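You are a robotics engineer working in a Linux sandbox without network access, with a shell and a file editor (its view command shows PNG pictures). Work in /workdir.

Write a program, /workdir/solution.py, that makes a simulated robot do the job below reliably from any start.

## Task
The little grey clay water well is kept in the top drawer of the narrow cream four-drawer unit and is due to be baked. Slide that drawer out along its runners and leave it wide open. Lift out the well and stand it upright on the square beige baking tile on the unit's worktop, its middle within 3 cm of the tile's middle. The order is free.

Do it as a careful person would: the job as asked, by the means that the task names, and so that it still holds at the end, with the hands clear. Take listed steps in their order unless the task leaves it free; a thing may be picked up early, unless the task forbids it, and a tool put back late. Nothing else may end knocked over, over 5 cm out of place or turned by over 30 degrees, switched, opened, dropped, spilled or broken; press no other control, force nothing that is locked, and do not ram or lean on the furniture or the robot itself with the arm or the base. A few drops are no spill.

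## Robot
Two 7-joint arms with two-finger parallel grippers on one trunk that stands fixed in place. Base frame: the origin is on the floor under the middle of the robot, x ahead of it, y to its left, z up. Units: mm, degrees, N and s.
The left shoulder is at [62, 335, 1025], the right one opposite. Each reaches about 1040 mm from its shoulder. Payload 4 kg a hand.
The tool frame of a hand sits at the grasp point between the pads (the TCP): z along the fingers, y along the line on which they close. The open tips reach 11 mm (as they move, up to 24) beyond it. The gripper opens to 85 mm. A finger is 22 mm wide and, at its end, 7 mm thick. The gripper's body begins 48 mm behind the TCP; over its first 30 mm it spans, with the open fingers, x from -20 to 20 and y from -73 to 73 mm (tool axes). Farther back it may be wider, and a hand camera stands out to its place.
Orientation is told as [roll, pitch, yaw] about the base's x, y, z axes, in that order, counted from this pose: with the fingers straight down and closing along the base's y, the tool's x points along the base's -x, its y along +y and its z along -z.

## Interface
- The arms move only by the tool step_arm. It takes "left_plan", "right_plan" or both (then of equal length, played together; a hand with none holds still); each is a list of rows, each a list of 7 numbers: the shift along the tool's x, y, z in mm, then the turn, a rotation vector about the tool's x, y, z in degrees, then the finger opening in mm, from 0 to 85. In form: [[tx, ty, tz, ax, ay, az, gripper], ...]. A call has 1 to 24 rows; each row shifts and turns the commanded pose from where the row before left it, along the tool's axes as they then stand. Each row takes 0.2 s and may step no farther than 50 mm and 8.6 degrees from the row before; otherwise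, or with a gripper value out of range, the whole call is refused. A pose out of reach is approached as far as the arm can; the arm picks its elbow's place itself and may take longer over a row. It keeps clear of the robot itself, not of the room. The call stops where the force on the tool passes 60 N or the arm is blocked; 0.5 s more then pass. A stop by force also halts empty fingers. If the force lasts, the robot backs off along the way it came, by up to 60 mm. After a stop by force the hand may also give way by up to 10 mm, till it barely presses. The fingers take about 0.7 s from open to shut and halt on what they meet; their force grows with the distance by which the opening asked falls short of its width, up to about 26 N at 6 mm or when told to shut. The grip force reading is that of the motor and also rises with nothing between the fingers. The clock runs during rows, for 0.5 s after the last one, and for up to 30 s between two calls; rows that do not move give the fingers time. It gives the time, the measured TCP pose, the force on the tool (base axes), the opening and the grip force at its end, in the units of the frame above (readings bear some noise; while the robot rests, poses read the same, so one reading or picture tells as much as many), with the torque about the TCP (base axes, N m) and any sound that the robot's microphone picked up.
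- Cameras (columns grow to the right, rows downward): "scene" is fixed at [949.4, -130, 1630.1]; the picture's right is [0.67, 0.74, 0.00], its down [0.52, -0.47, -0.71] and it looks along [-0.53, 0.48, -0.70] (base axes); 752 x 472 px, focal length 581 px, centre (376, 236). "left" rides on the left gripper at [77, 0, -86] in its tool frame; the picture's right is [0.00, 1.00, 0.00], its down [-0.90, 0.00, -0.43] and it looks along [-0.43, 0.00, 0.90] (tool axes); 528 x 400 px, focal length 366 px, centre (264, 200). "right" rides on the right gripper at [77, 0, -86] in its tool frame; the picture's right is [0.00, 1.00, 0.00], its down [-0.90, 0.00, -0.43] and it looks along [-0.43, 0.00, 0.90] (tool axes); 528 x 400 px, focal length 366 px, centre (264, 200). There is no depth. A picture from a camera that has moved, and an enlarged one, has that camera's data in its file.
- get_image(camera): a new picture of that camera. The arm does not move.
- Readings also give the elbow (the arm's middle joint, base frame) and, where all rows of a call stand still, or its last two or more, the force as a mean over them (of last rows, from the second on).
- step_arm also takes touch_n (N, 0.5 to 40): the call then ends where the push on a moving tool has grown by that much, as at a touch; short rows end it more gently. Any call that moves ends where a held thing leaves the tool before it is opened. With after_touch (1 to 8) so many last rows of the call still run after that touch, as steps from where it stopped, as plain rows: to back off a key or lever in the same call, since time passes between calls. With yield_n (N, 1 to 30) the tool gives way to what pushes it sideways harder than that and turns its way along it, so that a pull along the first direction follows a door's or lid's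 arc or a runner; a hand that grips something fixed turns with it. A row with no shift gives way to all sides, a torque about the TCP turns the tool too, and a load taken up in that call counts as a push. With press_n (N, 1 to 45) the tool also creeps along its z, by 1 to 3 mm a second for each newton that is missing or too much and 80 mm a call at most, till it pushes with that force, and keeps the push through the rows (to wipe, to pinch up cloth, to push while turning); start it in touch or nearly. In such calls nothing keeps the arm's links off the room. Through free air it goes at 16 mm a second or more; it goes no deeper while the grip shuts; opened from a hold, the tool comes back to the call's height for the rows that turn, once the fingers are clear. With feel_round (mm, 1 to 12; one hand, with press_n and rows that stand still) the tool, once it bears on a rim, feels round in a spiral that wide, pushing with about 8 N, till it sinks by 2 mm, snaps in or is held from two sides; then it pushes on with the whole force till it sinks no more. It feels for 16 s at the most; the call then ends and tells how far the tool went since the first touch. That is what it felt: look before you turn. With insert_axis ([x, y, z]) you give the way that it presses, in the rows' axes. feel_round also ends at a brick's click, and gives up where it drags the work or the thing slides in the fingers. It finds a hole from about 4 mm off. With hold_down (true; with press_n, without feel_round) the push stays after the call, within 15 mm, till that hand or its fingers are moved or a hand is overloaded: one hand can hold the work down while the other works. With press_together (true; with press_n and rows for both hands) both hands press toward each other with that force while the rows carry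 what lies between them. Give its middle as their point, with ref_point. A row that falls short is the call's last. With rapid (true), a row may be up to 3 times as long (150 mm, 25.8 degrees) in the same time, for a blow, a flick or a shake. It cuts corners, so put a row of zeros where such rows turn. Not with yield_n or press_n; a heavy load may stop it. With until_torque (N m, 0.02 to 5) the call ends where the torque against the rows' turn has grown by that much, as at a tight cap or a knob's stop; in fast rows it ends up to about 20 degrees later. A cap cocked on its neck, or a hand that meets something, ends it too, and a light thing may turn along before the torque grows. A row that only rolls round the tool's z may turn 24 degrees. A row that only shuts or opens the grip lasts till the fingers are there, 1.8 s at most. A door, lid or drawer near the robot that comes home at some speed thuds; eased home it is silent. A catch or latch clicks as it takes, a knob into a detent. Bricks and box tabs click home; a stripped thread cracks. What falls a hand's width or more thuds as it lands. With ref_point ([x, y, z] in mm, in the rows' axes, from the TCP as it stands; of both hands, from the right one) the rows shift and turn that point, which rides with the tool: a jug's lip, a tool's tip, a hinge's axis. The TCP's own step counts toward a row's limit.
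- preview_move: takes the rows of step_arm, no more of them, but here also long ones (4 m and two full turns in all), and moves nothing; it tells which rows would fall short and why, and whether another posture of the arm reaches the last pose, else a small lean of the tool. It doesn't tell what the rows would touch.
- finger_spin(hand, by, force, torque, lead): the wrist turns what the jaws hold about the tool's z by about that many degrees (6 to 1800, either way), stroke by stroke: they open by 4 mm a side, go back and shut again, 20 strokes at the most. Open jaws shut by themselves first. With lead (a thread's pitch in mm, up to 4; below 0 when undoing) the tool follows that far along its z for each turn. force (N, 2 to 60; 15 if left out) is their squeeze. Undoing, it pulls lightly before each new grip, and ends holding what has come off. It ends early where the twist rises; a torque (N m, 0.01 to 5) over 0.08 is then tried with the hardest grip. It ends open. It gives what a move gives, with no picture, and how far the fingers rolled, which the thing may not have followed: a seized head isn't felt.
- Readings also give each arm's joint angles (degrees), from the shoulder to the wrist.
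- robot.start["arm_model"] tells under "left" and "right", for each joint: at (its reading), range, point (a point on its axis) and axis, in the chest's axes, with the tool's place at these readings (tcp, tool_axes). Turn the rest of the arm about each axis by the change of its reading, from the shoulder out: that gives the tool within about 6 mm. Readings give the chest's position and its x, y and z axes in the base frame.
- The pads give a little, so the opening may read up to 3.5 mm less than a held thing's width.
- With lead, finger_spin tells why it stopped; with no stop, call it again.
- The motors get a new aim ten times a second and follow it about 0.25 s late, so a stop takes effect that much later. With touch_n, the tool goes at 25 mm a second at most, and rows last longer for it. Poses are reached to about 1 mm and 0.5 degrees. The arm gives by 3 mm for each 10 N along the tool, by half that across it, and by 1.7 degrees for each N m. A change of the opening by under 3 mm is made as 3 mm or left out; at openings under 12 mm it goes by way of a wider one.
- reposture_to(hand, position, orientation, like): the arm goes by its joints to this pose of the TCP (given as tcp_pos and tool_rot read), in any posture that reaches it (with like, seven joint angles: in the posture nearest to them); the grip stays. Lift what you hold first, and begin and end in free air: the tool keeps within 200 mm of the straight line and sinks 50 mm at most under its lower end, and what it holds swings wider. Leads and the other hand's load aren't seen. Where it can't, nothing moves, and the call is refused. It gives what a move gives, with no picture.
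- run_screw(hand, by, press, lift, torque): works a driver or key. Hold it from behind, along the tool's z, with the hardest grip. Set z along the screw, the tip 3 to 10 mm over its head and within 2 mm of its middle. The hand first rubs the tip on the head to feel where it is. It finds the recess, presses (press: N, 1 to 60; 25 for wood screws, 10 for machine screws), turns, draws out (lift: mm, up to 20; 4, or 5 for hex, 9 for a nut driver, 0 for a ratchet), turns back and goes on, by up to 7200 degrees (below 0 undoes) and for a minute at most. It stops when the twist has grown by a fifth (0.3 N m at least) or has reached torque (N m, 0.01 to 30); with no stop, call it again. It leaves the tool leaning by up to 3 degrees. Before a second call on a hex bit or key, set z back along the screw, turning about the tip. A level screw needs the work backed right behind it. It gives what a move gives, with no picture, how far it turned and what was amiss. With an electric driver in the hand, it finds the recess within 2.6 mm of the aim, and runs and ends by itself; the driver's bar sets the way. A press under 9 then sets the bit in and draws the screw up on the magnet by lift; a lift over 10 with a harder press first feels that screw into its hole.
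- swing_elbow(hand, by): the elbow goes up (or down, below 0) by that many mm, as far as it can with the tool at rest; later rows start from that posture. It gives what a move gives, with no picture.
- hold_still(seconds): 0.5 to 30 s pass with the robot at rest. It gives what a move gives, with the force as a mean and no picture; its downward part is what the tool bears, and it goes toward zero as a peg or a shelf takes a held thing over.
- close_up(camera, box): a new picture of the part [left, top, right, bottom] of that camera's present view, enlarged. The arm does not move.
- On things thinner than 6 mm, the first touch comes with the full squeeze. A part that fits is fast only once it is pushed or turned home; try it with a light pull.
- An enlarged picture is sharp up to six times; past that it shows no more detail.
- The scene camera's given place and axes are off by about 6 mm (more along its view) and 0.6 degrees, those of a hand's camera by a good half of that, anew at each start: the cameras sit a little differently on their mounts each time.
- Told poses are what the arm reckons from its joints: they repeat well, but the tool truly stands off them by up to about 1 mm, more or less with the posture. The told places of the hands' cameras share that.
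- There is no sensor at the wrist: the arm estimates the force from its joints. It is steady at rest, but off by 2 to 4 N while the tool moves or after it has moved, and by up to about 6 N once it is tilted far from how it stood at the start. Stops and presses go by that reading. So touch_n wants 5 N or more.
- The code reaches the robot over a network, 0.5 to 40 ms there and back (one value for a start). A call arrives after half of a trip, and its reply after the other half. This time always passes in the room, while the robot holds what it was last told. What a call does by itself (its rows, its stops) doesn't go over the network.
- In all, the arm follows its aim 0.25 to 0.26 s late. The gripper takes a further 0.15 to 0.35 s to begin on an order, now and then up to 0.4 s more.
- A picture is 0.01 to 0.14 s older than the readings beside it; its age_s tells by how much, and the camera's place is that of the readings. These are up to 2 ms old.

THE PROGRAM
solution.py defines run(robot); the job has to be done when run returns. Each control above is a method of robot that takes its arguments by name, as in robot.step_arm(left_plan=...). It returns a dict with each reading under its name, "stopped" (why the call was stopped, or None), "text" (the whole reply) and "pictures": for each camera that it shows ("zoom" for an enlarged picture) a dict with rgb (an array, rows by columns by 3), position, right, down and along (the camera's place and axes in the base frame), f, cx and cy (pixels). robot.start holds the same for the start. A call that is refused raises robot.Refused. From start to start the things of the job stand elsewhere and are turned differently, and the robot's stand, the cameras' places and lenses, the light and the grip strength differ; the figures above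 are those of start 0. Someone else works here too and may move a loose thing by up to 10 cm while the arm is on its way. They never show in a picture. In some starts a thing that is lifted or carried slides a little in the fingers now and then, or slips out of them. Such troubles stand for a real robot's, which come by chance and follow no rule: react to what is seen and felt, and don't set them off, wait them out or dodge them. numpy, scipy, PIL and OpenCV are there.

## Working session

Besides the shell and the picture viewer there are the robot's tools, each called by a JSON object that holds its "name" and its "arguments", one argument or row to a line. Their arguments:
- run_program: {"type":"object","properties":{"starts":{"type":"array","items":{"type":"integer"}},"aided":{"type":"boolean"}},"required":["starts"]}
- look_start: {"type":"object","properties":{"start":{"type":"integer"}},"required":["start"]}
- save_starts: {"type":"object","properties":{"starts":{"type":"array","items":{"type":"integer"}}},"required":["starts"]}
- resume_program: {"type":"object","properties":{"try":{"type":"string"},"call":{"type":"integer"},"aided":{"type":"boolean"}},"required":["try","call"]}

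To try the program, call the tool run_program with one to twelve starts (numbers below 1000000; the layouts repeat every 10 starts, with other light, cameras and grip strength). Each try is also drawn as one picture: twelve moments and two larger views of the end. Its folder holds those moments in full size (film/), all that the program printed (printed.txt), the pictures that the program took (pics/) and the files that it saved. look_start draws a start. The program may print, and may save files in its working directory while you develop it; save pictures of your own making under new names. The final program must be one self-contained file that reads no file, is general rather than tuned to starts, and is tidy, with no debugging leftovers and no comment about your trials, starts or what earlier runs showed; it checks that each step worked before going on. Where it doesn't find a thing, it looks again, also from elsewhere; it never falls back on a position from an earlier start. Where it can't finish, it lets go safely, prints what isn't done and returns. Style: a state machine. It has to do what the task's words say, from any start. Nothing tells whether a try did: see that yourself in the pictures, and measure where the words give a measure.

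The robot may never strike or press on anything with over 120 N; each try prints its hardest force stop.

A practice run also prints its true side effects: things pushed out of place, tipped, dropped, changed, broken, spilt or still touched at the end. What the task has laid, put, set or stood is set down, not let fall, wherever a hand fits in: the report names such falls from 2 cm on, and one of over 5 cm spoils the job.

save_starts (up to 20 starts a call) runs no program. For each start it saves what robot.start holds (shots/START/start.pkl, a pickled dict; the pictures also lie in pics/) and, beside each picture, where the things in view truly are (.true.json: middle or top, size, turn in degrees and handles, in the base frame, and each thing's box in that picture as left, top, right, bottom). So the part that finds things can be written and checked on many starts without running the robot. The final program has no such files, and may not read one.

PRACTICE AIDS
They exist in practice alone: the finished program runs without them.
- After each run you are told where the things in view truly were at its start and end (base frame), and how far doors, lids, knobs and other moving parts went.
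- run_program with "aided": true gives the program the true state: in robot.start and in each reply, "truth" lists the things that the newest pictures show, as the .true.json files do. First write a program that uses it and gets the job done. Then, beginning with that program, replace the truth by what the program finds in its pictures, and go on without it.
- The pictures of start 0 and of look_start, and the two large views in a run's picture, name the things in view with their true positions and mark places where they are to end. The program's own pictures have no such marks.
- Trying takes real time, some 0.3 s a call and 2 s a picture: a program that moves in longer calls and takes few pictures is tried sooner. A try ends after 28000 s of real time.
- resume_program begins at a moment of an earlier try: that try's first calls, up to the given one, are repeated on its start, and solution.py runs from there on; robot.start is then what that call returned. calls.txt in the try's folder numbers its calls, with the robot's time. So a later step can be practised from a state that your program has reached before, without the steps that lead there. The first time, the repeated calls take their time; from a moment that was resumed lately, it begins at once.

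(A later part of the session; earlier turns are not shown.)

{"name": "run_program", "arguments": {
  "starts": [10,11,12,13,14,15,16,18],
  "aided": true
}}

```text
start 10: the program ran to its end; ended at 136 s after 75 calls; force stops 0; side effects: none; picture: runs/012_start10/film.png
truly, at the start (base frame, mm): top drawer middle [714.0, 481.0, 748.0], slid to 0.0 (shut 0.0, open 445.0); baking tile top [760.0, 576.0, 876.0], turned -45.0 degrees; clay oven temperature dial middle [512.0, 538.0, 1062.0], turned to 0.0 degrees (shut 0.0, open 270.0); clay oven timer dial middle [512.0, 538.0, 964.0], turned to 0.0 degrees (shut 0.0, open 270.0); clay oven door middle [367.0, 704.0, 1013.0], turned to -0.0 degrees (shut 0.0, open 88.0); sheeter crank middle [659.0, -61.0, 881.0], turned to 0.0 degrees (shut 0.0, open 360.0); trivet middle [647.0, 414.0, 879.0], turned -45.0 degrees; rear roller middle [712.0, -65.0, 865.0], turned to 0.0 degrees (shut 0.0, open 360.0)
truly, at the end (base frame, mm): top drawer middle [424.0, 190.0, 748.0], slid to 411.1 (shut 0.0, open 445.0); clay water well middle [760.0, 575.0, 901.0], turned -96.0 degrees; baking tile top [760.0, 576.0, 876.0], turned -45.0 degrees; clay oven temperature dial middle [512.0, 538.0, 1062.0], turned to 0.0 degrees (shut 0.0, open 270.0); clay oven timer dial middle [512.0, 538.0, 964.0], turned to 0.0 degrees (shut 0.0, open 270.0); clay oven door middle [367.0, 704.0, 1013.0], turned to -0.0 degrees (shut 0.0, open 88.0); trivet middle [647.0, 414.0, 879.0], turned -45.0 degrees
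truly, parts that move: top drawer slides from 0 (shut) to 445 (open) mm: 0 at the start, 0 to 411.1 on the way, 411.1 at the end; clay oven temperature dial turns from 0 (shut) to 270 (open) degrees: 0 at the start, 0 to 0 on the way, 0 at the end; clay oven timer dial turns from 0 (shut) to 270 (open) degrees: 0 at the start, 0 to 0 on the way, 0 at the end; clay oven door turns from 0 (shut) to 88 (open) degrees: -0 at the start, -0 to -0 on the way, -0 at the end; sheeter crank turns from 0 (shut) to 360 (open) degrees: 0 at the start, 0 to 0 on the way, 0 at the end; rear roller turns from 0 (shut) to 360 (open) degrees: 0 at the start, 0 to 0 on the way, 0 at the end; second drawer slides from 0 (shut) to 445 (open) mm: 0 at the start, 0 to 0 on the way, 0 at the end; third drawer slides from 0 (shut) to 445 (open) mm: 0 at the start, 0 to 0 on the way, 0 at the end
While carrying the well: the well slipped out of the fingers.
The drawer is out by 409 mm.
The well stands 0 mm from the tile's middle.

start 11: the program ran to its end; ended at 111 s after 66 calls; force stops 0; side effects: mini well tipped; mini well was dropped, not set down; clay water well was let fall 15 cm into its place; picture: runs/012_start11/film.png
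truly, at the start (base frame, mm): top drawer middle [785.0, 410.0, 748.0], slid to 0.0 (shut 0.0, open 445.0); baking tile top [831.0, 506.0, 876.0], turned -45.0 degrees; clay oven temperature dial middle [583.0, 467.0, 1062.0], turned to 0.0 degrees (shut 0.0, open 270.0); clay oven timer dial middle [583.0, 467.0, 964.0], turned to 0.0 degrees (shut 0.0, open 270.0); clay oven door middle [437.0, 633.0, 1013.0], turned to -0.0 degrees (shut 0.0, open 88.0); trivet middle [718.0, 343.0, 879.0], turned -45.0 degrees; sheeter crank middle [729.0, -132.0, 881.0], turned to 0.0 degrees (shut 0.0, open 360.0)
truly, at the end (base frame, mm): top drawer middle [472.0, 97.0, 748.0], slid to 442.6 (shut 0.0, open 445.0); clay water well middle [412.0, -47.0, 744.0], turned -143.0 degrees; baking tile top [831.0, 506.0, 876.0], turned -45.0 degrees; clay oven temperature dial middle [583.0, 467.0, 1062.0], turned to 0.0 degrees (shut 0.0, open 270.0); clay oven door middle [437.0, 633.0, 1013.0], turned to -0.0 degrees (shut 0.0, open 88.0); clay oven timer dial middle [583.0, 467.0, 964.0], turned to 0.0 degrees (shut 0.0, open 270.0)
truly, parts that move: top drawer slides from 0 (shut) to 445 (open) mm: 0 at the start, 0 to 442.6 on the way, 442.6 at the end; clay oven temperature dial turns from 0 (shut) to 270 (open) degrees: 0 at the start, 0 to 0 on the way, 0 at the end; clay oven timer dial turns from 0 (shut) to 270 (open) degrees: 0 at the start, 0 to 0 on the way, 0 at the end; clay oven door turns from 0 (shut) to 88 (open) degrees: -0 at the start, -0 to -0 on the way, -0 at the end; sheeter crank turns from 0 (shut) to 360 (open) degrees: 0 at the start, 0 to 0 on the way, 0 at the end; second drawer slides from 0 (shut) to 445 (open) mm: 0 at the start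, 0 to 0 on the way, 0 at the end; third drawer slides from 0 (shut) to 445 (open) mm: 0 at the start, 0 to 0 on the way, 0 at the end; rear roller turns from 0 (shut) to 360 (open) degrees: 0 at the start, 0 to 0 on the way, 0 at the end
While carrying the well: the well slipped out of the fingers.
While choosing a grasp: no hand can take the well where it is.
While choosing a grasp: no hand can take the well where it is.
While choosing a grasp: no hand can take the well where it is.
While choosing a grasp: no hand can take the well where it is.
While choosing a grasp: no hand can take the well where it is.
While choosing a grasp: no hand can take the well where it is.
While choosing a grasp: no hand can take the well where it is.
While choosing a grasp: no hand can take the well where it is.
While choosing a grasp: no hand can take the well where it is.
The drawer is out by 442 mm.
Not done: the well is not seen standing on the middle of the tile.

start 12: the program ran to its end; ended at 454 s after 228 calls; force stops 0; side effects: mini well was dropped, not set down; clay water well was let fall 15 cm into its place; picture: runs/012_start12/film.png
truly, at the start (base frame, mm): top drawer middle [895.0, -15.0, 748.0], slid to 0.0 (shut 0.0, open 445.0); baking tile top [995.0, 20.0, 876.0], turned -90.0 degrees; sheeter crank middle [472.0, -359.0, 881.0], turned to 0.0 degrees (shut 0.0, open 360.0); rear roller middle [507.0, -400.0, 865.0], turned to 0.0 degrees (shut 0.0, open 360.0); clay oven temperature dial middle [793.0, 168.0, 1062.0], turned to 0.0 degrees (shut 0.0, open 270.0); clay oven timer dial middle [793.0, 168.0, 964.0], turned to 0.0 degrees (shut 0.0, open 270.0); trivet middle [800.0, -15.0, 879.0], turned -90.0 degrees
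truly, at the end (base frame, mm): top drawer middle [450.0, -15.0, 748.0], slid to 445.0 (shut 0.0, open 445.0); clay water well middle [595.0, 65.0, 753.0], turned 136.0 degrees; baking tile top [995.0, 20.0, 876.0], turned -90.0 degrees; sheeter crank middle [472.0, -359.0, 881.0], turned to 0.0 degrees (shut 0.0, open 360.0); rear roller middle [507.0, -400.0, 865.0], turned to 0.0 degrees (shut 0.0, open 360.0); thickness dial middle [490.0, -476.0, 857.0], turned to 0.0 degrees (shut 0.0, open 90.0); clay oven door middle [807.0, 389.0, 1013.0], turned to -0.0 degrees (shut 0.0, open 88.0)
truly, parts that move: top drawer slides from 0 (shut) to 445 (open) mm: 0 at the start, 0 to 445 on the way, 445 at the end; sheeter crank turns from 0 (shut) to 360 (open) degrees: 0 at the start, 0 to 0 on the way, 0 at the end; rear roller turns from 0 (shut) to 360 (open) degrees: 0 at the start, 0 to 0 on the way, 0 at the end; clay oven temperature dial turns from 0 (shut) to 270 (open) degrees: 0 at the start, 0 to 0 on the way, 0 at the end; clay oven timer dial turns from 0 (shut) to 270 (open) degrees: 0 at the start, 0 to 0 on the way, 0 at the end; clay oven door turns from 0 (shut) to 88 (open) degrees: -0 at the start, -0 to -0 on the way, -0 at the end; second drawer slides from 0 (shut) to 445 (open) mm: 0 at the start, 0 to 0 on the way, 0 at the end; third drawer slides from 0 (shut) to 445 (open) mm: 0 at the start, 0 to 0 on the way, 0 at the end
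While carrying the well: the well slipped out of the fingers.
While reaching for the well: the well is no longer in front of the hand.
While reaching for the well: the well is no longer in front of the hand.
While reaching for the well: the well is no longer in front of the hand.
While reaching for the well: the well is no longer in front of the hand.
While reaching for the well: the well is no longer in front of the hand.
While reaching for the well: the well is no longer in front of the hand.
While reaching for the well: the well is no longer in front of the hand.
While reaching for the well: the well is no longer in front of the hand.
While reaching for the well: the well is no longer in front of the hand.
The drawer is out by 445 mm.
Not done: the well is not seen standing on the middle of the tile.

start 13: the program ran to its end; ended at 138 s after 69 calls; force stops 0; side effects: none; picture: runs/012_start13/film.png
truly, at the start (base frame, mm): top drawer middle [785.0, 552.0, 748.0], slid to 0.0 (shut 0.0, open 445.0); baking tile top [831.0, 647.0, 876.0], turned -45.0 degrees; clay oven temperature dial middle [583.0, 609.0, 1062.0], turned to 0.0 degrees (shut 0.0, open 270.0); clay oven timer dial middle [583.0, 609.0, 964.0], turned to 0.0 degrees (shut 0.0, open 270.0); clay oven door middle [437.0, 775.0, 1013.0], turned to -0.0 degrees (shut 0.0, open 88.0); trivet middle [718.0, 484.0, 879.0], turned -45.0 degrees; sheeter crank middle [729.0, 9.0, 881.0], turned to 0.0 degrees (shut 0.0, open 360.0)
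truly, at the end (base frame, mm): top drawer middle [471.0, 238.0, 748.0], slid to 443.7 (shut 0.0, open 445.0); clay water well middle [835.0, 648.0, 901.0], turned 26.0 degrees; baking tile top [831.0, 647.0, 876.0], turned -45.0 degrees; clay oven temperature dial middle [583.0, 609.0, 1062.0], turned to 0.0 degrees (shut 0.0, open 270.0); clay oven timer dial middle [583.0, 609.0, 964.0], turned to 0.0 degrees (shut 0.0, open 270.0); clay oven door middle [437.0, 775.0, 1013.0], turned to -0.0 degrees (shut 0.0, open 88.0); trivet middle [718.0, 484.0, 879.0], turned -45.0 degrees
truly, parts that move: top drawer slides from 0 (shut) to 445 (open) mm: 0 at the start, 0 to 443.7 on the way, 443.7 at the end; clay oven temperature dial turns from 0 (shut) to 270 (open) degrees: 0 at the start, 0 to 0 on the way, 0 at the end; clay oven timer dial turns from 0 (shut) to 270 (open) degrees: 0 at the start, 0 to 0 on the way, 0 at the end; clay oven door turns from 0 (shut) to 88 (open) degrees: -0 at the start, -0 to -0 on the way, -0 at the end; sheeter crank turns from 0 (shut) to 360 (open) degrees: 0 at the start, 0 to 0 on the way, 0 at the end; second drawer slides from 0 (shut) to 445 (open) mm: 0 at the start, 0 to 0 on the way, 0 at the end; third drawer slides from 0 (shut) to 445 (open) mm: 0 at the start, 0 to 0 on the way, 0 at the end; dial turns from 0 (shut) to 355 (open) degrees: 0 at the start, 0 to 0 on the way, 0 at the end
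While carrying the well: the well slipped out of the fingers.
The drawer is out by 444 mm.
The well stands 2 mm from the tile's middle.

start 14: the program ran to its end; ended at 205 s after 85 calls; force stops 0; side effects: none; picture: runs/012_start14/film.png
truly, at the start (base frame, mm): top drawer middle [750.0, 375.0, 748.0], slid to 0.0 (shut 0.0, open 445.0); baking tile top [795.0, 470.0, 876.0], turned -45.0 degrees; clay oven temperature dial middle [547.0, 432.0, 1062.0], turned to 0.0 degrees (shut 0.0, open 270.0); clay oven timer dial middle [547.0, 432.0, 964.0], turned to 0.0 degrees (shut 0.0, open 270.0); clay oven door middle [402.0, 598.0, 1013.0], turned to -0.0 degrees (shut 0.0, open 88.0); trivet middle [682.0, 308.0, 879.0], turned -45.0 degrees; baking tile middle [795.0, 470.0, 873.0], turned -42.0 degrees; sheeter crank middle [694.0, -167.0, 881.0], turned to 0.0 degrees (shut 0.0, open 360.0)
truly, at the end (base frame, mm): top drawer middle [436.0, 61.0, 748.0], slid to 443.9 (shut 0.0, open 445.0); clay water well middle [484.0, 389.0, 895.0], turned -74.0 degrees; baking tile top [795.0, 470.0, 876.0], turned -45.0 degrees; clay oven temperature dial middle [547.0, 432.0, 1062.0], turned to 0.0 degrees (shut 0.0, open 270.0); clay oven door middle [402.0, 598.0, 1013.0], turned to -0.0 degrees (shut 0.0, open 88.0); clay oven timer dial middle [547.0, 432.0, 964.0], turned to 0.0 degrees (shut 0.0, open 270.0); trivet middle [682.0, 308.0, 879.0], turned -45.0 degrees
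truly, parts that move: top drawer slides from 0 (shut) to 445 (open) mm: 0 at the start, 0 to 443.9 on the way, 443.9 at the end; clay oven temperature dial turns from 0 (shut) to 270 (open) degrees: 0 at the start, 0 to 0 on the way, 0 at the end; clay oven timer dial turns from 0 (shut) to 270 (open) degrees: 0 at the start, 0 to 0 on the way, 0 at the end; clay oven door turns from 0 (shut) to 88 (open) degrees: -0 at the start, -0 to -0 on the way, -0 at the end; sheeter crank turns from 0 (shut) to 360 (open) degrees: 0 at the start, 0 to 0 on the way, 0 at the end; rear roller turns from 0 (shut) to 360 (open) degrees: 0 at the start, 0 to 0 on the way, 0 at the end; second drawer slides from 0 (shut) to 445 (open) mm: 0 at the start, 0 to 0 on the way, 0 at the end; third drawer slides from 0 (shut) to 445 (open) mm: 0 at the start, 0 to 0 on the way, 0 at the end
While carrying the well: the well slipped out of the fingers.
While choosing a grasp: no hand can take the well where it is.
While choosing a grasp: no hand can take the well where it is.
While choosing a grasp: no hand can take the well where it is.
While choosing a grasp: no hand can take the well where it is.
While choosing a grasp: no hand can take the well where it is.
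While choosing a grasp: no hand can take the well where it is.
While choosing a grasp: no hand can take the well where it is.
While choosing a grasp: no hand can take the well where it is.
While choosing a grasp: no hand can take the well where it is.
The drawer is out by 444 mm.
Not done: the well is not seen standing on the middle of the tile.

start 15: the program ran to its end; ended at 174 s after 88 calls; force stops 0; side effects: none; picture: runs/012_start15/film.png
truly, at the start (base frame, mm): top drawer middle [895.0, 185.0, 748.0], slid to 0.0 (shut 0.0, open 445.0); baking tile top [995.0, 220.0, 876.0], turned -90.0 degrees; sheeter crank middle [472.0, -159.0, 881.0], turned to 0.0 degrees (shut 0.0, open 360.0); clay oven temperature dial middle [793.0, 368.0, 1062.0], turned to 0.0 degrees (shut 0.0, open 270.0); clay oven door middle [807.0, 589.0, 1013.0], turned to -0.0 degrees (shut 0.0, open 88.0); rear roller middle [507.0, -200.0, 865.0], turned to 0.0 degrees (shut 0.0, open 360.0); clay oven timer dial middle [793.0, 368.0, 964.0], turned to 0.0 degrees (shut 0.0, open 270.0)
truly, at the end (base frame, mm): top drawer middle [451.0, 185.0, 748.0], slid to 444.0 (shut 0.0, open 445.0); clay water well middle [997.0, 226.0, 901.0], turned 17.0 degrees; baking tile top [995.0, 220.0, 876.0], turned -90.0 degrees; thickness dial middle [490.0, -276.0, 857.0], turned to 0.0 degrees (shut 0.0, open 90.0); rear roller middle [507.0, -200.0, 865.0], turned to 0.0 degrees (shut 0.0, open 360.0); sheeter crank middle [472.0, -159.0, 881.0], turned to 0.0 degrees (shut 0.0, open 360.0); sanding block middle [515.0, -390.0, 771.0], turned -78.0 degrees
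truly, parts that move: top drawer slides from 0 (shut) to 445 (open) mm: 0 at the start, 0 to 444.1 on the way, 444 at the end; sheeter crank turns from 0 (shut) to 360 (open) degrees: 0 at the start, 0 to 0 on the way, 0 at the end; clay oven temperature dial turns from 0 (shut) to 270 (open) degrees: 0 at the start, 0 to 0 on the way, 0 at the end; clay oven door turns from 0 (shut) to 88 (open) degrees: -0 at the start, -0 to -0 on the way, -0 at the end; rear roller turns from 0 (shut) to 360 (open) degrees: 0 at the start, 0 to 0 on the way, 0 at the end; clay oven timer dial turns from 0 (shut) to 270 (open) degrees: 0 at the start, 0 to 0 on the way, 0 at the end; second drawer slides from 0 (shut) to 445 (open) mm: 0 at the start, 0 to 0 on the way, 0 at the end; third drawer slides from 0 (shut) to 445 (open) mm: 0 at the start, 0 to 0 on the way, 0 at the end
While carrying the well: the well slipped out of the fingers.
While carrying the well: the well slipped out of the fingers.
The drawer is out by 444 mm.
The well stands 4 mm from the tile's middle.

start 16: the program ran to its end; ended at 147 s after 81 calls; force stops 0; side effects: none; picture: runs/012_start16/film.png
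truly, at the start (base frame, mm): top drawer middle [845.0, 135.0, 748.0], slid to 0.0 (shut 0.0, open 445.0); baking tile top [945.0, 170.0, 876.0], turned -90.0 degrees; sheeter crank middle [422.0, -209.0, 881.0], turned to 0.0 degrees (shut 0.0, open 360.0); rear roller middle [457.0, -250.0, 865.0], turned to 0.0 degrees (shut 0.0, open 360.0); clay oven temperature dial middle [743.0, 318.0, 1062.0], turned to 0.0 degrees (shut 0.0, open 270.0); clay oven timer dial middle [743.0, 318.0, 964.0], turned to 0.0 degrees (shut 0.0, open 270.0); trivet middle [750.0, 135.0, 879.0], turned -90.0 degrees; clay oven door middle [757.0, 539.0, 1013.0], turned to -0.0 degrees (shut 0.0, open 88.0); kitchen scale tare button middle [614.0, -355.0, 779.0], slid to -0.0 (shut 0.0, open 2.0); kitchen scale middle [700.0, -300.0, 769.0], turned -90.0 degrees
truly, at the end (base frame, mm): top drawer middle [425.0, 135.0, 748.0], slid to 420.2 (shut 0.0, open 445.0); clay water well middle [949.0, 159.0, 901.0], turned -61.0 degrees; baking tile top [945.0, 170.0, 876.0], turned -90.0 degrees; thickness dial middle [440.0, -326.0, 857.0], turned to 0.0 degrees (shut 0.0, open 90.0); rear roller middle [457.0, -250.0, 865.0], turned to 0.0 degrees (shut 0.0, open 360.0); clay oven temperature dial middle [743.0, 318.0, 1062.0], turned to 0.0 degrees (shut 0.0, open 270.0); sheeter crank middle [422.0, -209.0, 881.0], turned to 0.0 degrees (shut 0.0, open 360.0); clay oven door middle [757.0, 539.0, 1013.0], turned to -0.0 degrees (shut 0.0, open 88.0); sanding block middle [465.0, -440.0, 771.0], turned -78.0 degrees; clay oven timer dial middle [743.0, 318.0, 964.0], turned to 0.0 degrees (shut 0.0, open 270.0)
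truly, parts that move: top drawer slides from 0 (shut) to 445 (open) mm: 0 at the start, 0 to 420.2 on the way, 420.2 at the end; sheeter crank turns from 0 (shut) to 360 (open) degrees: 0 at the start, 0 to 0 on the way, 0 at the end; rear roller turns from 0 (shut) to 360 (open) degrees: 0 at the start, 0 to 0 on the way, 0 at the end; clay oven temperature dial turns from 0 (shut) to 270 (open) degrees: 0 at the start, 0 to 0 on the way, 0 at the end; clay oven timer dial turns from 0 (shut) to 270 (open) degrees: 0 at the start, 0 to 0 on the way, 0 at the end; clay oven door turns from 0 (shut) to 88 (open) degrees: -0 at the start, -0 to -0 on the way, -0 at the end; kitchen scale tare button slides from 0 (shut) to 2 (open) mm: -0 at the start, -0 to -0 on the way, -0 at the end; second drawer slides from 0 (shut) to 445 (open) mm: 0 at the start, 0 to 0 on the way, 0 at the end
While carrying the well: the well slipped out of the fingers.
The drawer is out by 419 mm.
The well stands 11 mm from the tile's middle.

start 18: the program ran to its end; ended at 115 s after 62 calls; force stops 0; side effects: mini well tipped; mini well was dropped, not set down; clay water well was let fall 17 cm into its place; picture: runs/012_start18/film.png
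truly, at the start (base frame, mm): top drawer middle [895.0, -115.0, 748.0], slid to 0.0 (shut 0.0, open 445.0); baking tile top [995.0, -80.0, 876.0], turned -90.0 degrees; sheeter crank middle [472.0, -459.0, 881.0], turned to 0.0 degrees (shut 0.0, open 360.0); rear roller middle [507.0, -500.0, 865.0], turned to 0.0 degrees (shut 0.0, open 360.0); clay oven door middle [807.0, 289.0, 1013.0], turned to -0.0 degrees (shut 0.0, open 88.0); trivet middle [800.0, -115.0, 879.0], turned -90.0 degrees
truly, at the end (base frame, mm): top drawer middle [451.0, -115.0, 748.0], slid to 444.3 (shut 0.0, open 445.0); clay water well middle [684.0, -82.0, 746.0], turned 52.0 degrees; baking tile top [995.0, -80.0, 876.0], turned -90.0 degrees; sheeter crank middle [472.0, -459.0, 881.0], turned to 0.0 degrees (shut 0.0, open 360.0); rear roller middle [507.0, -500.0, 865.0], turned to 0.0 degrees (shut 0.0, open 360.0); thickness dial middle [490.0, -576.0, 857.0], turned to 0.0 degrees (shut 0.0, open 90.0)
truly, parts that move: top drawer slides from 0 (shut) to 445 (open) mm: 0 at the start, 0 to 444.3 on the way, 444.3 at the end; sheeter crank turns from 0 (shut) to 360 (open) degrees: 0 at the start, 0 to 0 on the way, 0 at the end; rear roller turns from 0 (shut) to 360 (open) degrees: 0 at the start, 0 to 0 on the way, 0 at the end; clay oven door turns from 0 (shut) to 88 (open) degrees: -0 at the start, -0 to -0 on the way, -0 at the end; kitchen scale tare button slides from 0 (shut) to 2 (open) mm: -0 at the start, -0 to -0 on the way, -0 at the end; second drawer slides from 0 (shut) to 445 (open) mm: 0 at the start, 0 to 0 on the way, 0 at the end; third drawer slides from 0 (shut) to 445 (open) mm: 0 at the start, 0 to 0 on the way, 0 at the end; thickness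 dial turns from 0 (shut) to 90 (open) degrees: 0 at the start, 0 to 0 on the way, 0 at the end
While carrying the well: the well slipped out of the fingers.
While choosing a grasp: no hand can take the well where it is.
While choosing a grasp: no hand can take the well where it is.
While choosing a grasp: no hand can take the well where it is.
While choosing a grasp: no hand can take the well where it is.
While choosing a grasp: no hand can take the well where it is.
While choosing a grasp: no hand can take the well where it is.
While choosing a grasp: no hand can take the well where it is.
While choosing a grasp: no hand can take the well where it is.
While choosing a grasp: no hand can take the well where it is.
The drawer is out by 444 mm.
Not done: the well is not seen standing on the middle of the tile.
```

```bash
cd /workdir/dev; python ev.py 012 | cut -c1-900 | sed 's/!![a-z_]* SETBACK/!!/g' | awk '{print substr($0,1,760)"\n"}'
```

```text
012_start10 W(-279,39,728,47) | t:l t26 o60 az150 gm14.0 m14.0 TILE | DROP from [-278.3   38.   902.1] | w0.0-34.7 | W(-289,42,728,62) | t:l t32 o45 az165 gm10.6 m10.6 TILE | r | w31.6-31.6 | W(339,40,876,83) | W(335,32,876,84)

012_start11 W(-326,-78,728,47) | t:None | t:None | t:r t55 o45 az-110 gm6.8 m6.8 spot | DROP from [-327.1  -80.1  877.9] | w0.0-36.9 | W(-348,-84,748,138 LYING) | t:None | t:None | t:None | !! no hand can take the well where it is | t:None | t:None | t:None | !! no hand can take the well where it is | t:None | t:None | t:None | !! no hand can take the well where it is | t:None | t:None | t:None | !! no hand can take the well where it is | t:None | t:None | t:None | !! no hand can take the well where it is | t:None | t:None | t:None | !! no hand can take the well where it is | t:None | t:None | t:None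 | !! no hand can take the well where it is | t:None | t:None | t:None | !! no hand can take the well where it is | t:None | t:None | t:None | !! no hand

012_start12 W(-55,72,728,124) | t:r t60 o45 az35 gm3.1 m3.1 TILE | t:l t1 o60 az110 gm-1.5 m-1.5 spot | DROP from [-55.   72.3 912.2] | w0.0-35.2 | W(-62,78,728,135) | t:None | t:None | t:l t1 o60 az90 gm5.8 m5.8 spot | !! the well is no longer in front of the hand | t:None | t:None | t:l t1 o60 az90 gm4.9 m4.9 spot | !! the well is no longer in front of the hand | t:None | t:None | t:l t1 o60 az90 gm4.5 m4.5 spot | !! the well is no longer in front of the hand | t:None | t:None | t:l t1 o60 az90 gm5.2 m5.2 spot | !! the well is no longer in front of the hand | t:None | t:None | t:l t1 o60 az90 gm4.9 m4.9 spot | !! the well is no longer in front of the hand | t:None | t:None | t:l t1 o60 az90 gm4.6 m4.6 spot | !! the well is no longer in front of the

012_start13 W(-334,-42,728,0) | t:l t44 o45 az-145 gm14.0 m14.0 TILE | DROP from [-335.   -41.7  903.2] | w0.0-36.8 | W(-342,-79,728,90) | t:None | t:l t60 o45 az-125 gm1.0 m1.0 TILE | t:l t60 o45 az-125 gm1.0 m1.0 spot | r | w32.8-32.8 | W(337,34,876,26) | W(344,30,876,26)

012_start14 W(-60,-77,728,62) | t:l t44 o45 az-85 gm9.6 m9.6 TILE | DROP from [-64.4 -77.5 877.9] | w0.0-37.2 | W(-212,-37,748,116 LYING) | t:None | t:None | t:r t72 o60 az-109 gm14.0 m14.0 spot | w32.5-32.5 | W(2174,1162,890,-24 LYING) | t:None | t:None | t:None | !! no hand can take the well where it is | W(530,427,890,-24 LYING) | t:None | t:None | t:None | !! no hand can take the well where it is | W(918,592,890,-24 LYING) | t:None | t:None | t:None | !! no hand can take the well where it is | W(514,421,890,-24 LYING) | t:None | t:None | t:None | !! no hand can take the well where it is | W(2338,1232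,890,-24 LYING) | t:None | t:None | t:None | !! no hand can take the well where it is | W(544,433,890,-24 LYING) | W(522,424,890,-24 LYING) | t:None 

012_start15 W(-278,-32,728,96) | t:l t55 o45 az-150 gm14.0 m12.8 TILE | DROP from [-277.2  -33.9  912.3] | w0.0-42.4 | W(-326,-82,748,86 LYING) | t:None | t:l t102 o60 az179 gm1.0 m1.0 TILE | t:l t96 o45 az-168 gm14.0 m14.0 spot | !! the well slipped out of the fingers | w0.0-0.0 | t:l t102 o45 az-179 gm11.0 m11.0 TILE | w31.6-31.6 | W(336,42,876,15)

012_start16 W(4,-36,728,96) | t:r t64 o60 az-20 gm14.0 m10.8 TILE | DROP from [-36.8 -37.  910.9] | w0.0-42.0 | W(-29,-43,748,110 LYING) | t:r t90 o60 az-22 gm7.1 m7.1 TILE | r | w31.5-31.5 | W(338,21,876,117)

012_start18 W(7,72,728,32) | t:r t50 o45 az40 gm4.4 m4.4 TILE | t:r t50 o45 az40 gm4.4 m4.4 spot | DROP from [-33.7  74.4 892.1] | w0.0-37.1 | W(0,50,748,-38 LYING) | t:None | t:None | t:None | !! no hand can take the well where it is | t:None | t:None | t:None | !! no hand can take the well where it is | t:None | t:None | t:None | !! no hand can take the well where it is | t:None | t:None | t:None | !! no hand can take the well where it is | t:None | t:None | t:None | !! no hand can take the well where it is | t:None | t:None | t:None | !! no hand can take the well where it is | t:None | t:None | t:None | !! no hand can take the well where it is | t:None | t:None | t:None | !! no hand can take the well where it is | t:None | t:None | t:None | !! no 
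```

```bash
cd /workdir/runs; echo == 15; sed -n '/TEST DROP/,$p' 012_start15/log.txt | grep -v "^      repo\|^route\|get_image\|^find_tile\|close_up\|TRUE" | cut -c1-260 | sed -n '14,40p'; for s in 11 18 14; do echo == $s; grep "TRUE\|^fit" 012_start$s/log.txt | tail -2; done; echo == 12; sed -n '/TEST DROP/,$p' 012_start12/log.txt | grep -v "^      repo\|^route\|^find_tile" | cut -c1-200 | sed -n '8,36p'
```

```text
== 15
fit score 1336 fit 0.69 base [329.7 101.8 748.5] unit [-327.2  -83.7  748.5] upright False yaw 86 (0.4s)
      step l 108.6 [366.9, 128.1, 829.4] F [-1.1, 0.6, 0.8] w 44.5 q [  6  41 -25 102   2  58  68]  
fit score 1241 fit 0.63 base [329.  102.8 748.5] unit [-327.9  -82.8  748.5] upright False yaw 84 (0.4s)
      step l 110.2 [350.7, 125.9, 794.4] F [0.1, -0.6, 0.9] w 44.5 q [  8  44 -24 106   3  51  68]  
fit score 1521 fit 0.72 base [329.9 102.9 748.5] unit [-327.1  -82.7  748.5] upright False yaw 86 (0.4s)
reach ==> GRASP (1.2s)
      step l 112.7 [339.8, 123.1, 765.2] F [-2.4, -0.6, 0.8] w 44.5 q [  9  47 -23 108   4  46  66]  
      step l 114.5 [340.0, 123.1, 765.3] F [-1.7, -0.1, 0.6] w 32.0 q [  9  46 -23 108   4  46  66]  
grasp ==> CARRY (0.0s)
      step l 115.7 [340.0, 122.7, 806.0] F [-0.6, -0.7, -1.2] w 0.0 q [  8  42 -25 107   2  51  66]  STOP stopped in row 5 (left hand): the held thing left the tool; the commanded pose is now the measured one
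      hold_still {'seconds': 2}
carry SETBACK the well slipped out of the fingers
      step l 119.6 [340.2, 122.7, 806.0] F [-0.5, -0.9, -1.5] w 45.2 q [  8  42 -25 107   2  51  66]  
retreat 70.0 (0.0s)
      step l 121.9 [366.3, 128.3, 910.6] F [-0.2, 0.6, -0.9] w 45.2 q [  5  33 -27  97   0  70  67]  
fit score 1335 fit 0.68 base [326.  102.5 748.5] unit [-331.   -83.1  748.5] upright False yaw 90 (0.4s)
locate_well ==> PLAN (0.4s)
transfer left tilt 102 op 45.0 az -179 top True skew 38 gm 11.0 to [340.4  40.3 876. ] az -18 lean 32.0 m 11.0 (0.6s)
plan ==> REACH (0.6s)
fit score 740 fit 0.53 base [327.9 102.3 748.5] unit [-329.   -83.3  748.5] upright False yaw 90 (0.3s)
      step l 138.5 [361.1, 118.9, 829.3] F [-1.1, 0.2, 1.0] w 45.2 q [  -5   52  -54  100   28   66 -144]  
fit score 518 fit 0.36 base [326.5 101.6 748.5] unit [-330.4  -84.   748.5] upright False yaw 88 (0.4s)
fit score 501 fit 0.34 base [326.6 102.3 748.5] unit [-330.4  -83.3  748.5] upright False yaw 88 (0.4s)
fit score 505 fit 0.35 base [326.  102.  748.5] unit [-331.   -83.6  748.5] upright False yaw 88 (0.4s)
      step l 140.8 [346.3, 120.0, 793.5] F [-0.7, 0.2, 1.6] w 45.2 q [  -4   54  -52  104   31   60 -146]  
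fit score 952 fit 0.61 base [326.5 101.7 748.5] unit [-330.4  -83.9  748.5] upright False yaw 88 (0.4s)
reach ==> GRASP (2.0s)
== 11
      TRUE {'centre': [412.0, -47.0, 744.0], 'size': [46.0, 42.0, 50.0], 'yaw': -143.0, 'tilt': 104, 'foot_top_z': [709.0, 779.0]}
fit score 774 fit 0.57 base [430.3 -63.  748.5] unit [-348.3  -85.4  748.5] upright False yaw 138 (0.4s)
== 18
fit score 637 fit 0.33 base [659.2 -66.6 748.5] unit [  0.3  50.3 748.5] upright False yaw -38 (0.3s)
fit score 0 fit 0.00 base [516.9  31.3 748.5] unit [-142.4  147.5  748.5] upright False yaw 64 (0.4s)
== 14
fit score -556 fit -0.49 base [1281.9 2469.4  890.5] unit [2092.  1105.4  890.5] upright False yaw -24 (0.4s)
fit score 600 fit 0.49 base [3959.  8982.2  890.5] unit [8588.3 3822.4  890.5] upright False yaw -22 (0.4s)
== 12
      get_image {'camera': 'right'}
      TRUE {'centre': [595.0, 65.0, 753.0], 'size': [46.0, 42.0, 50.0], 'yaw': 136.0, 'tilt': 0, 'foot_top_z': [728.0, 778.0]}
      close_up {'camera': 'right', 'box': [197, 279, 313, 395]}
      TRUE {'centre': [595.0, 65.0, 753.0], 'size': [46.0, 42.0, 50.0], 'yaw': 136.0, 'tilt': 0, 'foot_top_z': [728.0, 778.0]}
fit score 949 fit 0.76 base [595.6  62.  728. ] unit [-62.8  78.6 728. ] upright True yaw 135 (0.3s)
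locate_well ==> PLAN (0.5s)
transfer None (0.7s)
transfer None (0.7s)
transfer left tilt 1 op 60.0 az 90 top True skew 45 gm 5.8 to [ 58. 122. 870.] az -25 lean 0.0 m 5.8 (7.7s)
plan ==> REACH (9.1s)
      step l 120.8 [589.7, 60.7, 889.9] F [0.6, 0.3, -0.8] w 60.4 q [  28   46    2   65    0   69 -117]  
      get_image {'camera': 'left'}
      TRUE {'centre': [595.0, 65.0, 753.0], 'size': [46.0, 42.0, 50.0], 'yaw': 136.0, 'tilt': 0, 'foot_top_z': [728.0, 778.0]}
      close_up {'camera': 'left', 'box': [180, 62, 366, 247]}
      TRUE {'centre': [595.0, 65.0, 753.0], 'size': [46.0, 42.0, 50.0], 'yaw': 136.0, 'tilt': 0, 'foot_top_z': [728.0, 778.0]}
fit score -157 fit -0.13 base [595.7  63.4 728. ] unit [-62.7  80.1 728. ] upright True yaw 135 (0.3s)
fit score -166 fit -0.14 base [595.4  63.4 728. ] unit [-63.  80. 728.] upright True yaw 135 (0.3s)
fit score -161 fit -0.13 base [595.3  63.7 728. ] unit [-63.1  80.3 728. ] upright True yaw 135 (0.3s)
fit score -161 fit -0.13 base [595.9  63.3 728. ] unit [-62.5  80.  728. ] upright True yaw 135 (0.3s)
      close_up {'camera': 'left', 'box': [205, 59, 390, 244]}
      TRUE {'centre': [595.0, 65.0, 753.0], 'size': [46.0, 42.0, 50.0], 'yaw': 136.0, 'tilt': 0, 'foot_top_z': [728.0, 778.0]}
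fit score -170 fit -0.14 base [595.5  63.5 728. ] unit [-62.9  80.2 728. ] upright True yaw 135 (0.3s)
fit score -175 fit -0.14 base [596.   63.3 728. ] unit [-62.3  79.9 728. ] upright True yaw 135 (0.3s)
fit score -171 fit -0.14 base [596.   62.9 728. ] unit [-62.4  79.6 728. ] upright True yaw 135 (0.3s)
fit score -150 fit -0.12 base [595.7  63.2 728. ] unit [-62.7  79.9 728. ] upright True yaw 135 (0.3s)
      close_up {'camera': 'left', 'box': [165, 68, 349, 253]}
      TRUE {'centre': [595.0, 65.0, 753.0], 'size': [46.0, 42.0, 50.0], 'yaw': 136.0, 'tilt': 0, 'foot_top_z': [728.0, 778.0]}
fit score -167 fit -0.14 base [595.5  63.5 728. ] unit [-62.9  80.1 728. ] upright True yaw 135 (0.3s)
fit score 0 fit 0.00 base [705.5  89.9 748.5] unit [ 47.1 106.7 748.5] upright False yaw 60 (0.4s)
```

```bash
cd /workdir/runs; ls 012_start12/pics/*.png | sed 's/.*\///' | head -32 | tr '\n' ' '; echo; ls 012_start14/pics/*.png | sed 's/.*\///' | tr '\n' ' '; echo; ls 012_start18/pics/*.png | sed 's/.*\///' | tr '\n' ' '; echo;  ls 012_start11/pics/*.png | sed 's/.*\///' | tr '\n' ' '; grep -n "get_image\|close_up" 012_start12/calls.txt | sed -n 9,20p | cut -c1-120; sed -n '/^grasp ==> CARRY/,$p' 012_start14/log.txt | grep -v "^      repo\|^route" | cut -c1-200 | sed -n '48,72p'
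```

```text
000_left.png 000_right.png 000_scene.png 009_left.png 029_right.png 030_zoom.png 037_right.png 038_zoom.png 041_right.png 043_right.png 055_right.png 056_zoom.png 067_left.png 068_zoom.png 069_zoom.png 070_zoom.png 072_zoom.png 074_left.png 077_left.png 078_zoom.png 079_zoom.png 080_zoom.png 081_zoom.png 086_left.png 087_zoom.png 092_left.png 093_zoom.png 094_zoom.png 095_zoom.png 097_zoom.png 099_left.png 101_left.png 
000_left.png 000_right.png 000_scene.png 009_left.png 011_left.png 031_left.png 032_zoom.png 038_left.png 039_zoom.png 041_left.png 043_left.png 055_left.png 062_right.png 063_zoom.png 071_left.png 072_zoom.png 080_right.png 081_zoom.png 083_right.png 086_right.png 096_right.png 097_right.png 099_right.png 100_right.png 101_right.png 102_right.png 104_right.png 105_right.png 106_right.png 
000_left.png 000_right.png 000_scene.png 009_left.png 011_left.png 032_right.png 033_zoom.png 040_right.png 041_zoom.png 043_right.png 045_right.png 057_right.png 058_zoom.png 059_right.png 060_zoom.png 061_right.png 063_zoom.png 064_right.png 065_zoom.png 066_right.png 067_zoom.png 068_right.png 070_zoom.png 071_right.png 072_zoom.png 073_right.png 074_zoom.png 075_right.png 076_zoom.png 
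000_left.png 000_right.png 000_scene.png 009_left.png 011_left.png 031_left.png 032_zoom.png 042_right.png 043_zoom.png 045_right.png 047_right.png 059_right.png 060_zoom.png 061_right.png 062_zoom.png 063_right.png 064_zoom.png 065_right.png 066_zoom.png 067_right.png 069_zoom.png 070_right.png 071_zoom.png 072_right.png 073_zoom.png 074_right.png 075_zoom.png 076_right.png 077_zoom.png 42:42 92.5 s close_up
50:50 120.8 s get_image
51:51 120.9 s close_up
52:52 122.0 s close_up
53:53 123.2 s close_up
54:54 124.4 s close_up
56:56 127.4 s get_image
58:58 131.3 s get_image
59:59 131.5 s close_up
60:60 132.8 s close_up
61:61 134.1 s close_up
62:62 135.4 s close_up
      get_image {'camera': 'right'}
      TRUE {'centre': [450.0, 57.0, 749.0], 'size': [46.0, 42.0, 50.0], 'yaw': 31.0, 'tilt': 95, 'foot_top_z': [715.0, 782.0]}
find_tile None 0.00 (0.0s)
fit score 606 fit 0.38 base [461.4  33.9 748.5] unit [-209.5  -38.2  748.5] upright False yaw 118 (0.4s)
fit score -147 fit -0.15 base [458.7  52.2 728. ] unit [-198.4  -23.3  728. ] upright True yaw 113 (0.3s)
fit score 594 fit 0.38 base [460.3  33.1 748.5] unit [-210.8  -37.9  748.5] upright False yaw 116 (0.4s)
reach ==> GRASP (2.8s)
      step r 138.4 [449.4, 59.3, 757.5] F [-0.6, -2.1, 0.5] w 60.4 q [  84   75   61   67  -30   73 -100]  
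      step r 139.8 [449.3, 59.3, 757.5] F [-0.8, -2.1, 0.6] w 32.5 q [  84   75   61   67  -30   73 -100]  
grasp ==> CARRY (0.0s)
      step r 142.9 [449.2, 58.3, 920.8] F [-0.4, -1.3, -0.6] w 32.5 q [ 84  62  66  61 -23  88 -96]  
      step r 147.5 [479.5, 381.7, 938.9] F [-2.3, -1.4, 0.4] w 32.5 q [  80   59   42   88 -148   42  -56]  
carry ==> SET_DOWN (0.0s)
      step r 152.0 [478.9, 381.8, 897.7] F [-1.8, -1.8, 2.7] w 32.5 q [  80   63   42   88 -154   45  -52]  STOP stopped in row 20 (right hand): the force on the tool changed by as much as was asked; 
      step r 153.3 [478.8, 381.8, 897.6] F [-1.6, -1.5, 2.0] w 60.0 q [  80   63   42   88 -154   45  -52]  
retreat 70.0 (0.0s)
      step r 155.7 [451.2, 321.5, 961.8] F [-0.2, -0.7, 0.4] w 60.0 q [  82   51   44  102 -149   48  -50]  
set_down ==> LOCATE_WELL (0.0s)
      get_image {'camera': 'right'}
      TRUE {'centre': [484.0, 389.0, 895.0], 'size': [46.0, 42.0, 50.0], 'yaw': -74.0, 'tilt': 0, 'foot_top_z': [870.0, 920.0]}
find_tile [811.9 482.   45.7] 0.19 (0.2s)
fit score 602 fit 0.52 base [1300.4 2568.2  890.5] unit [2174.9 1162.3  890.5] upright False yaw -24 (0.4s)
locate_well ==> PLAN (0.6s)
transfer None (2.1s)
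transfer None (2.1s)
```

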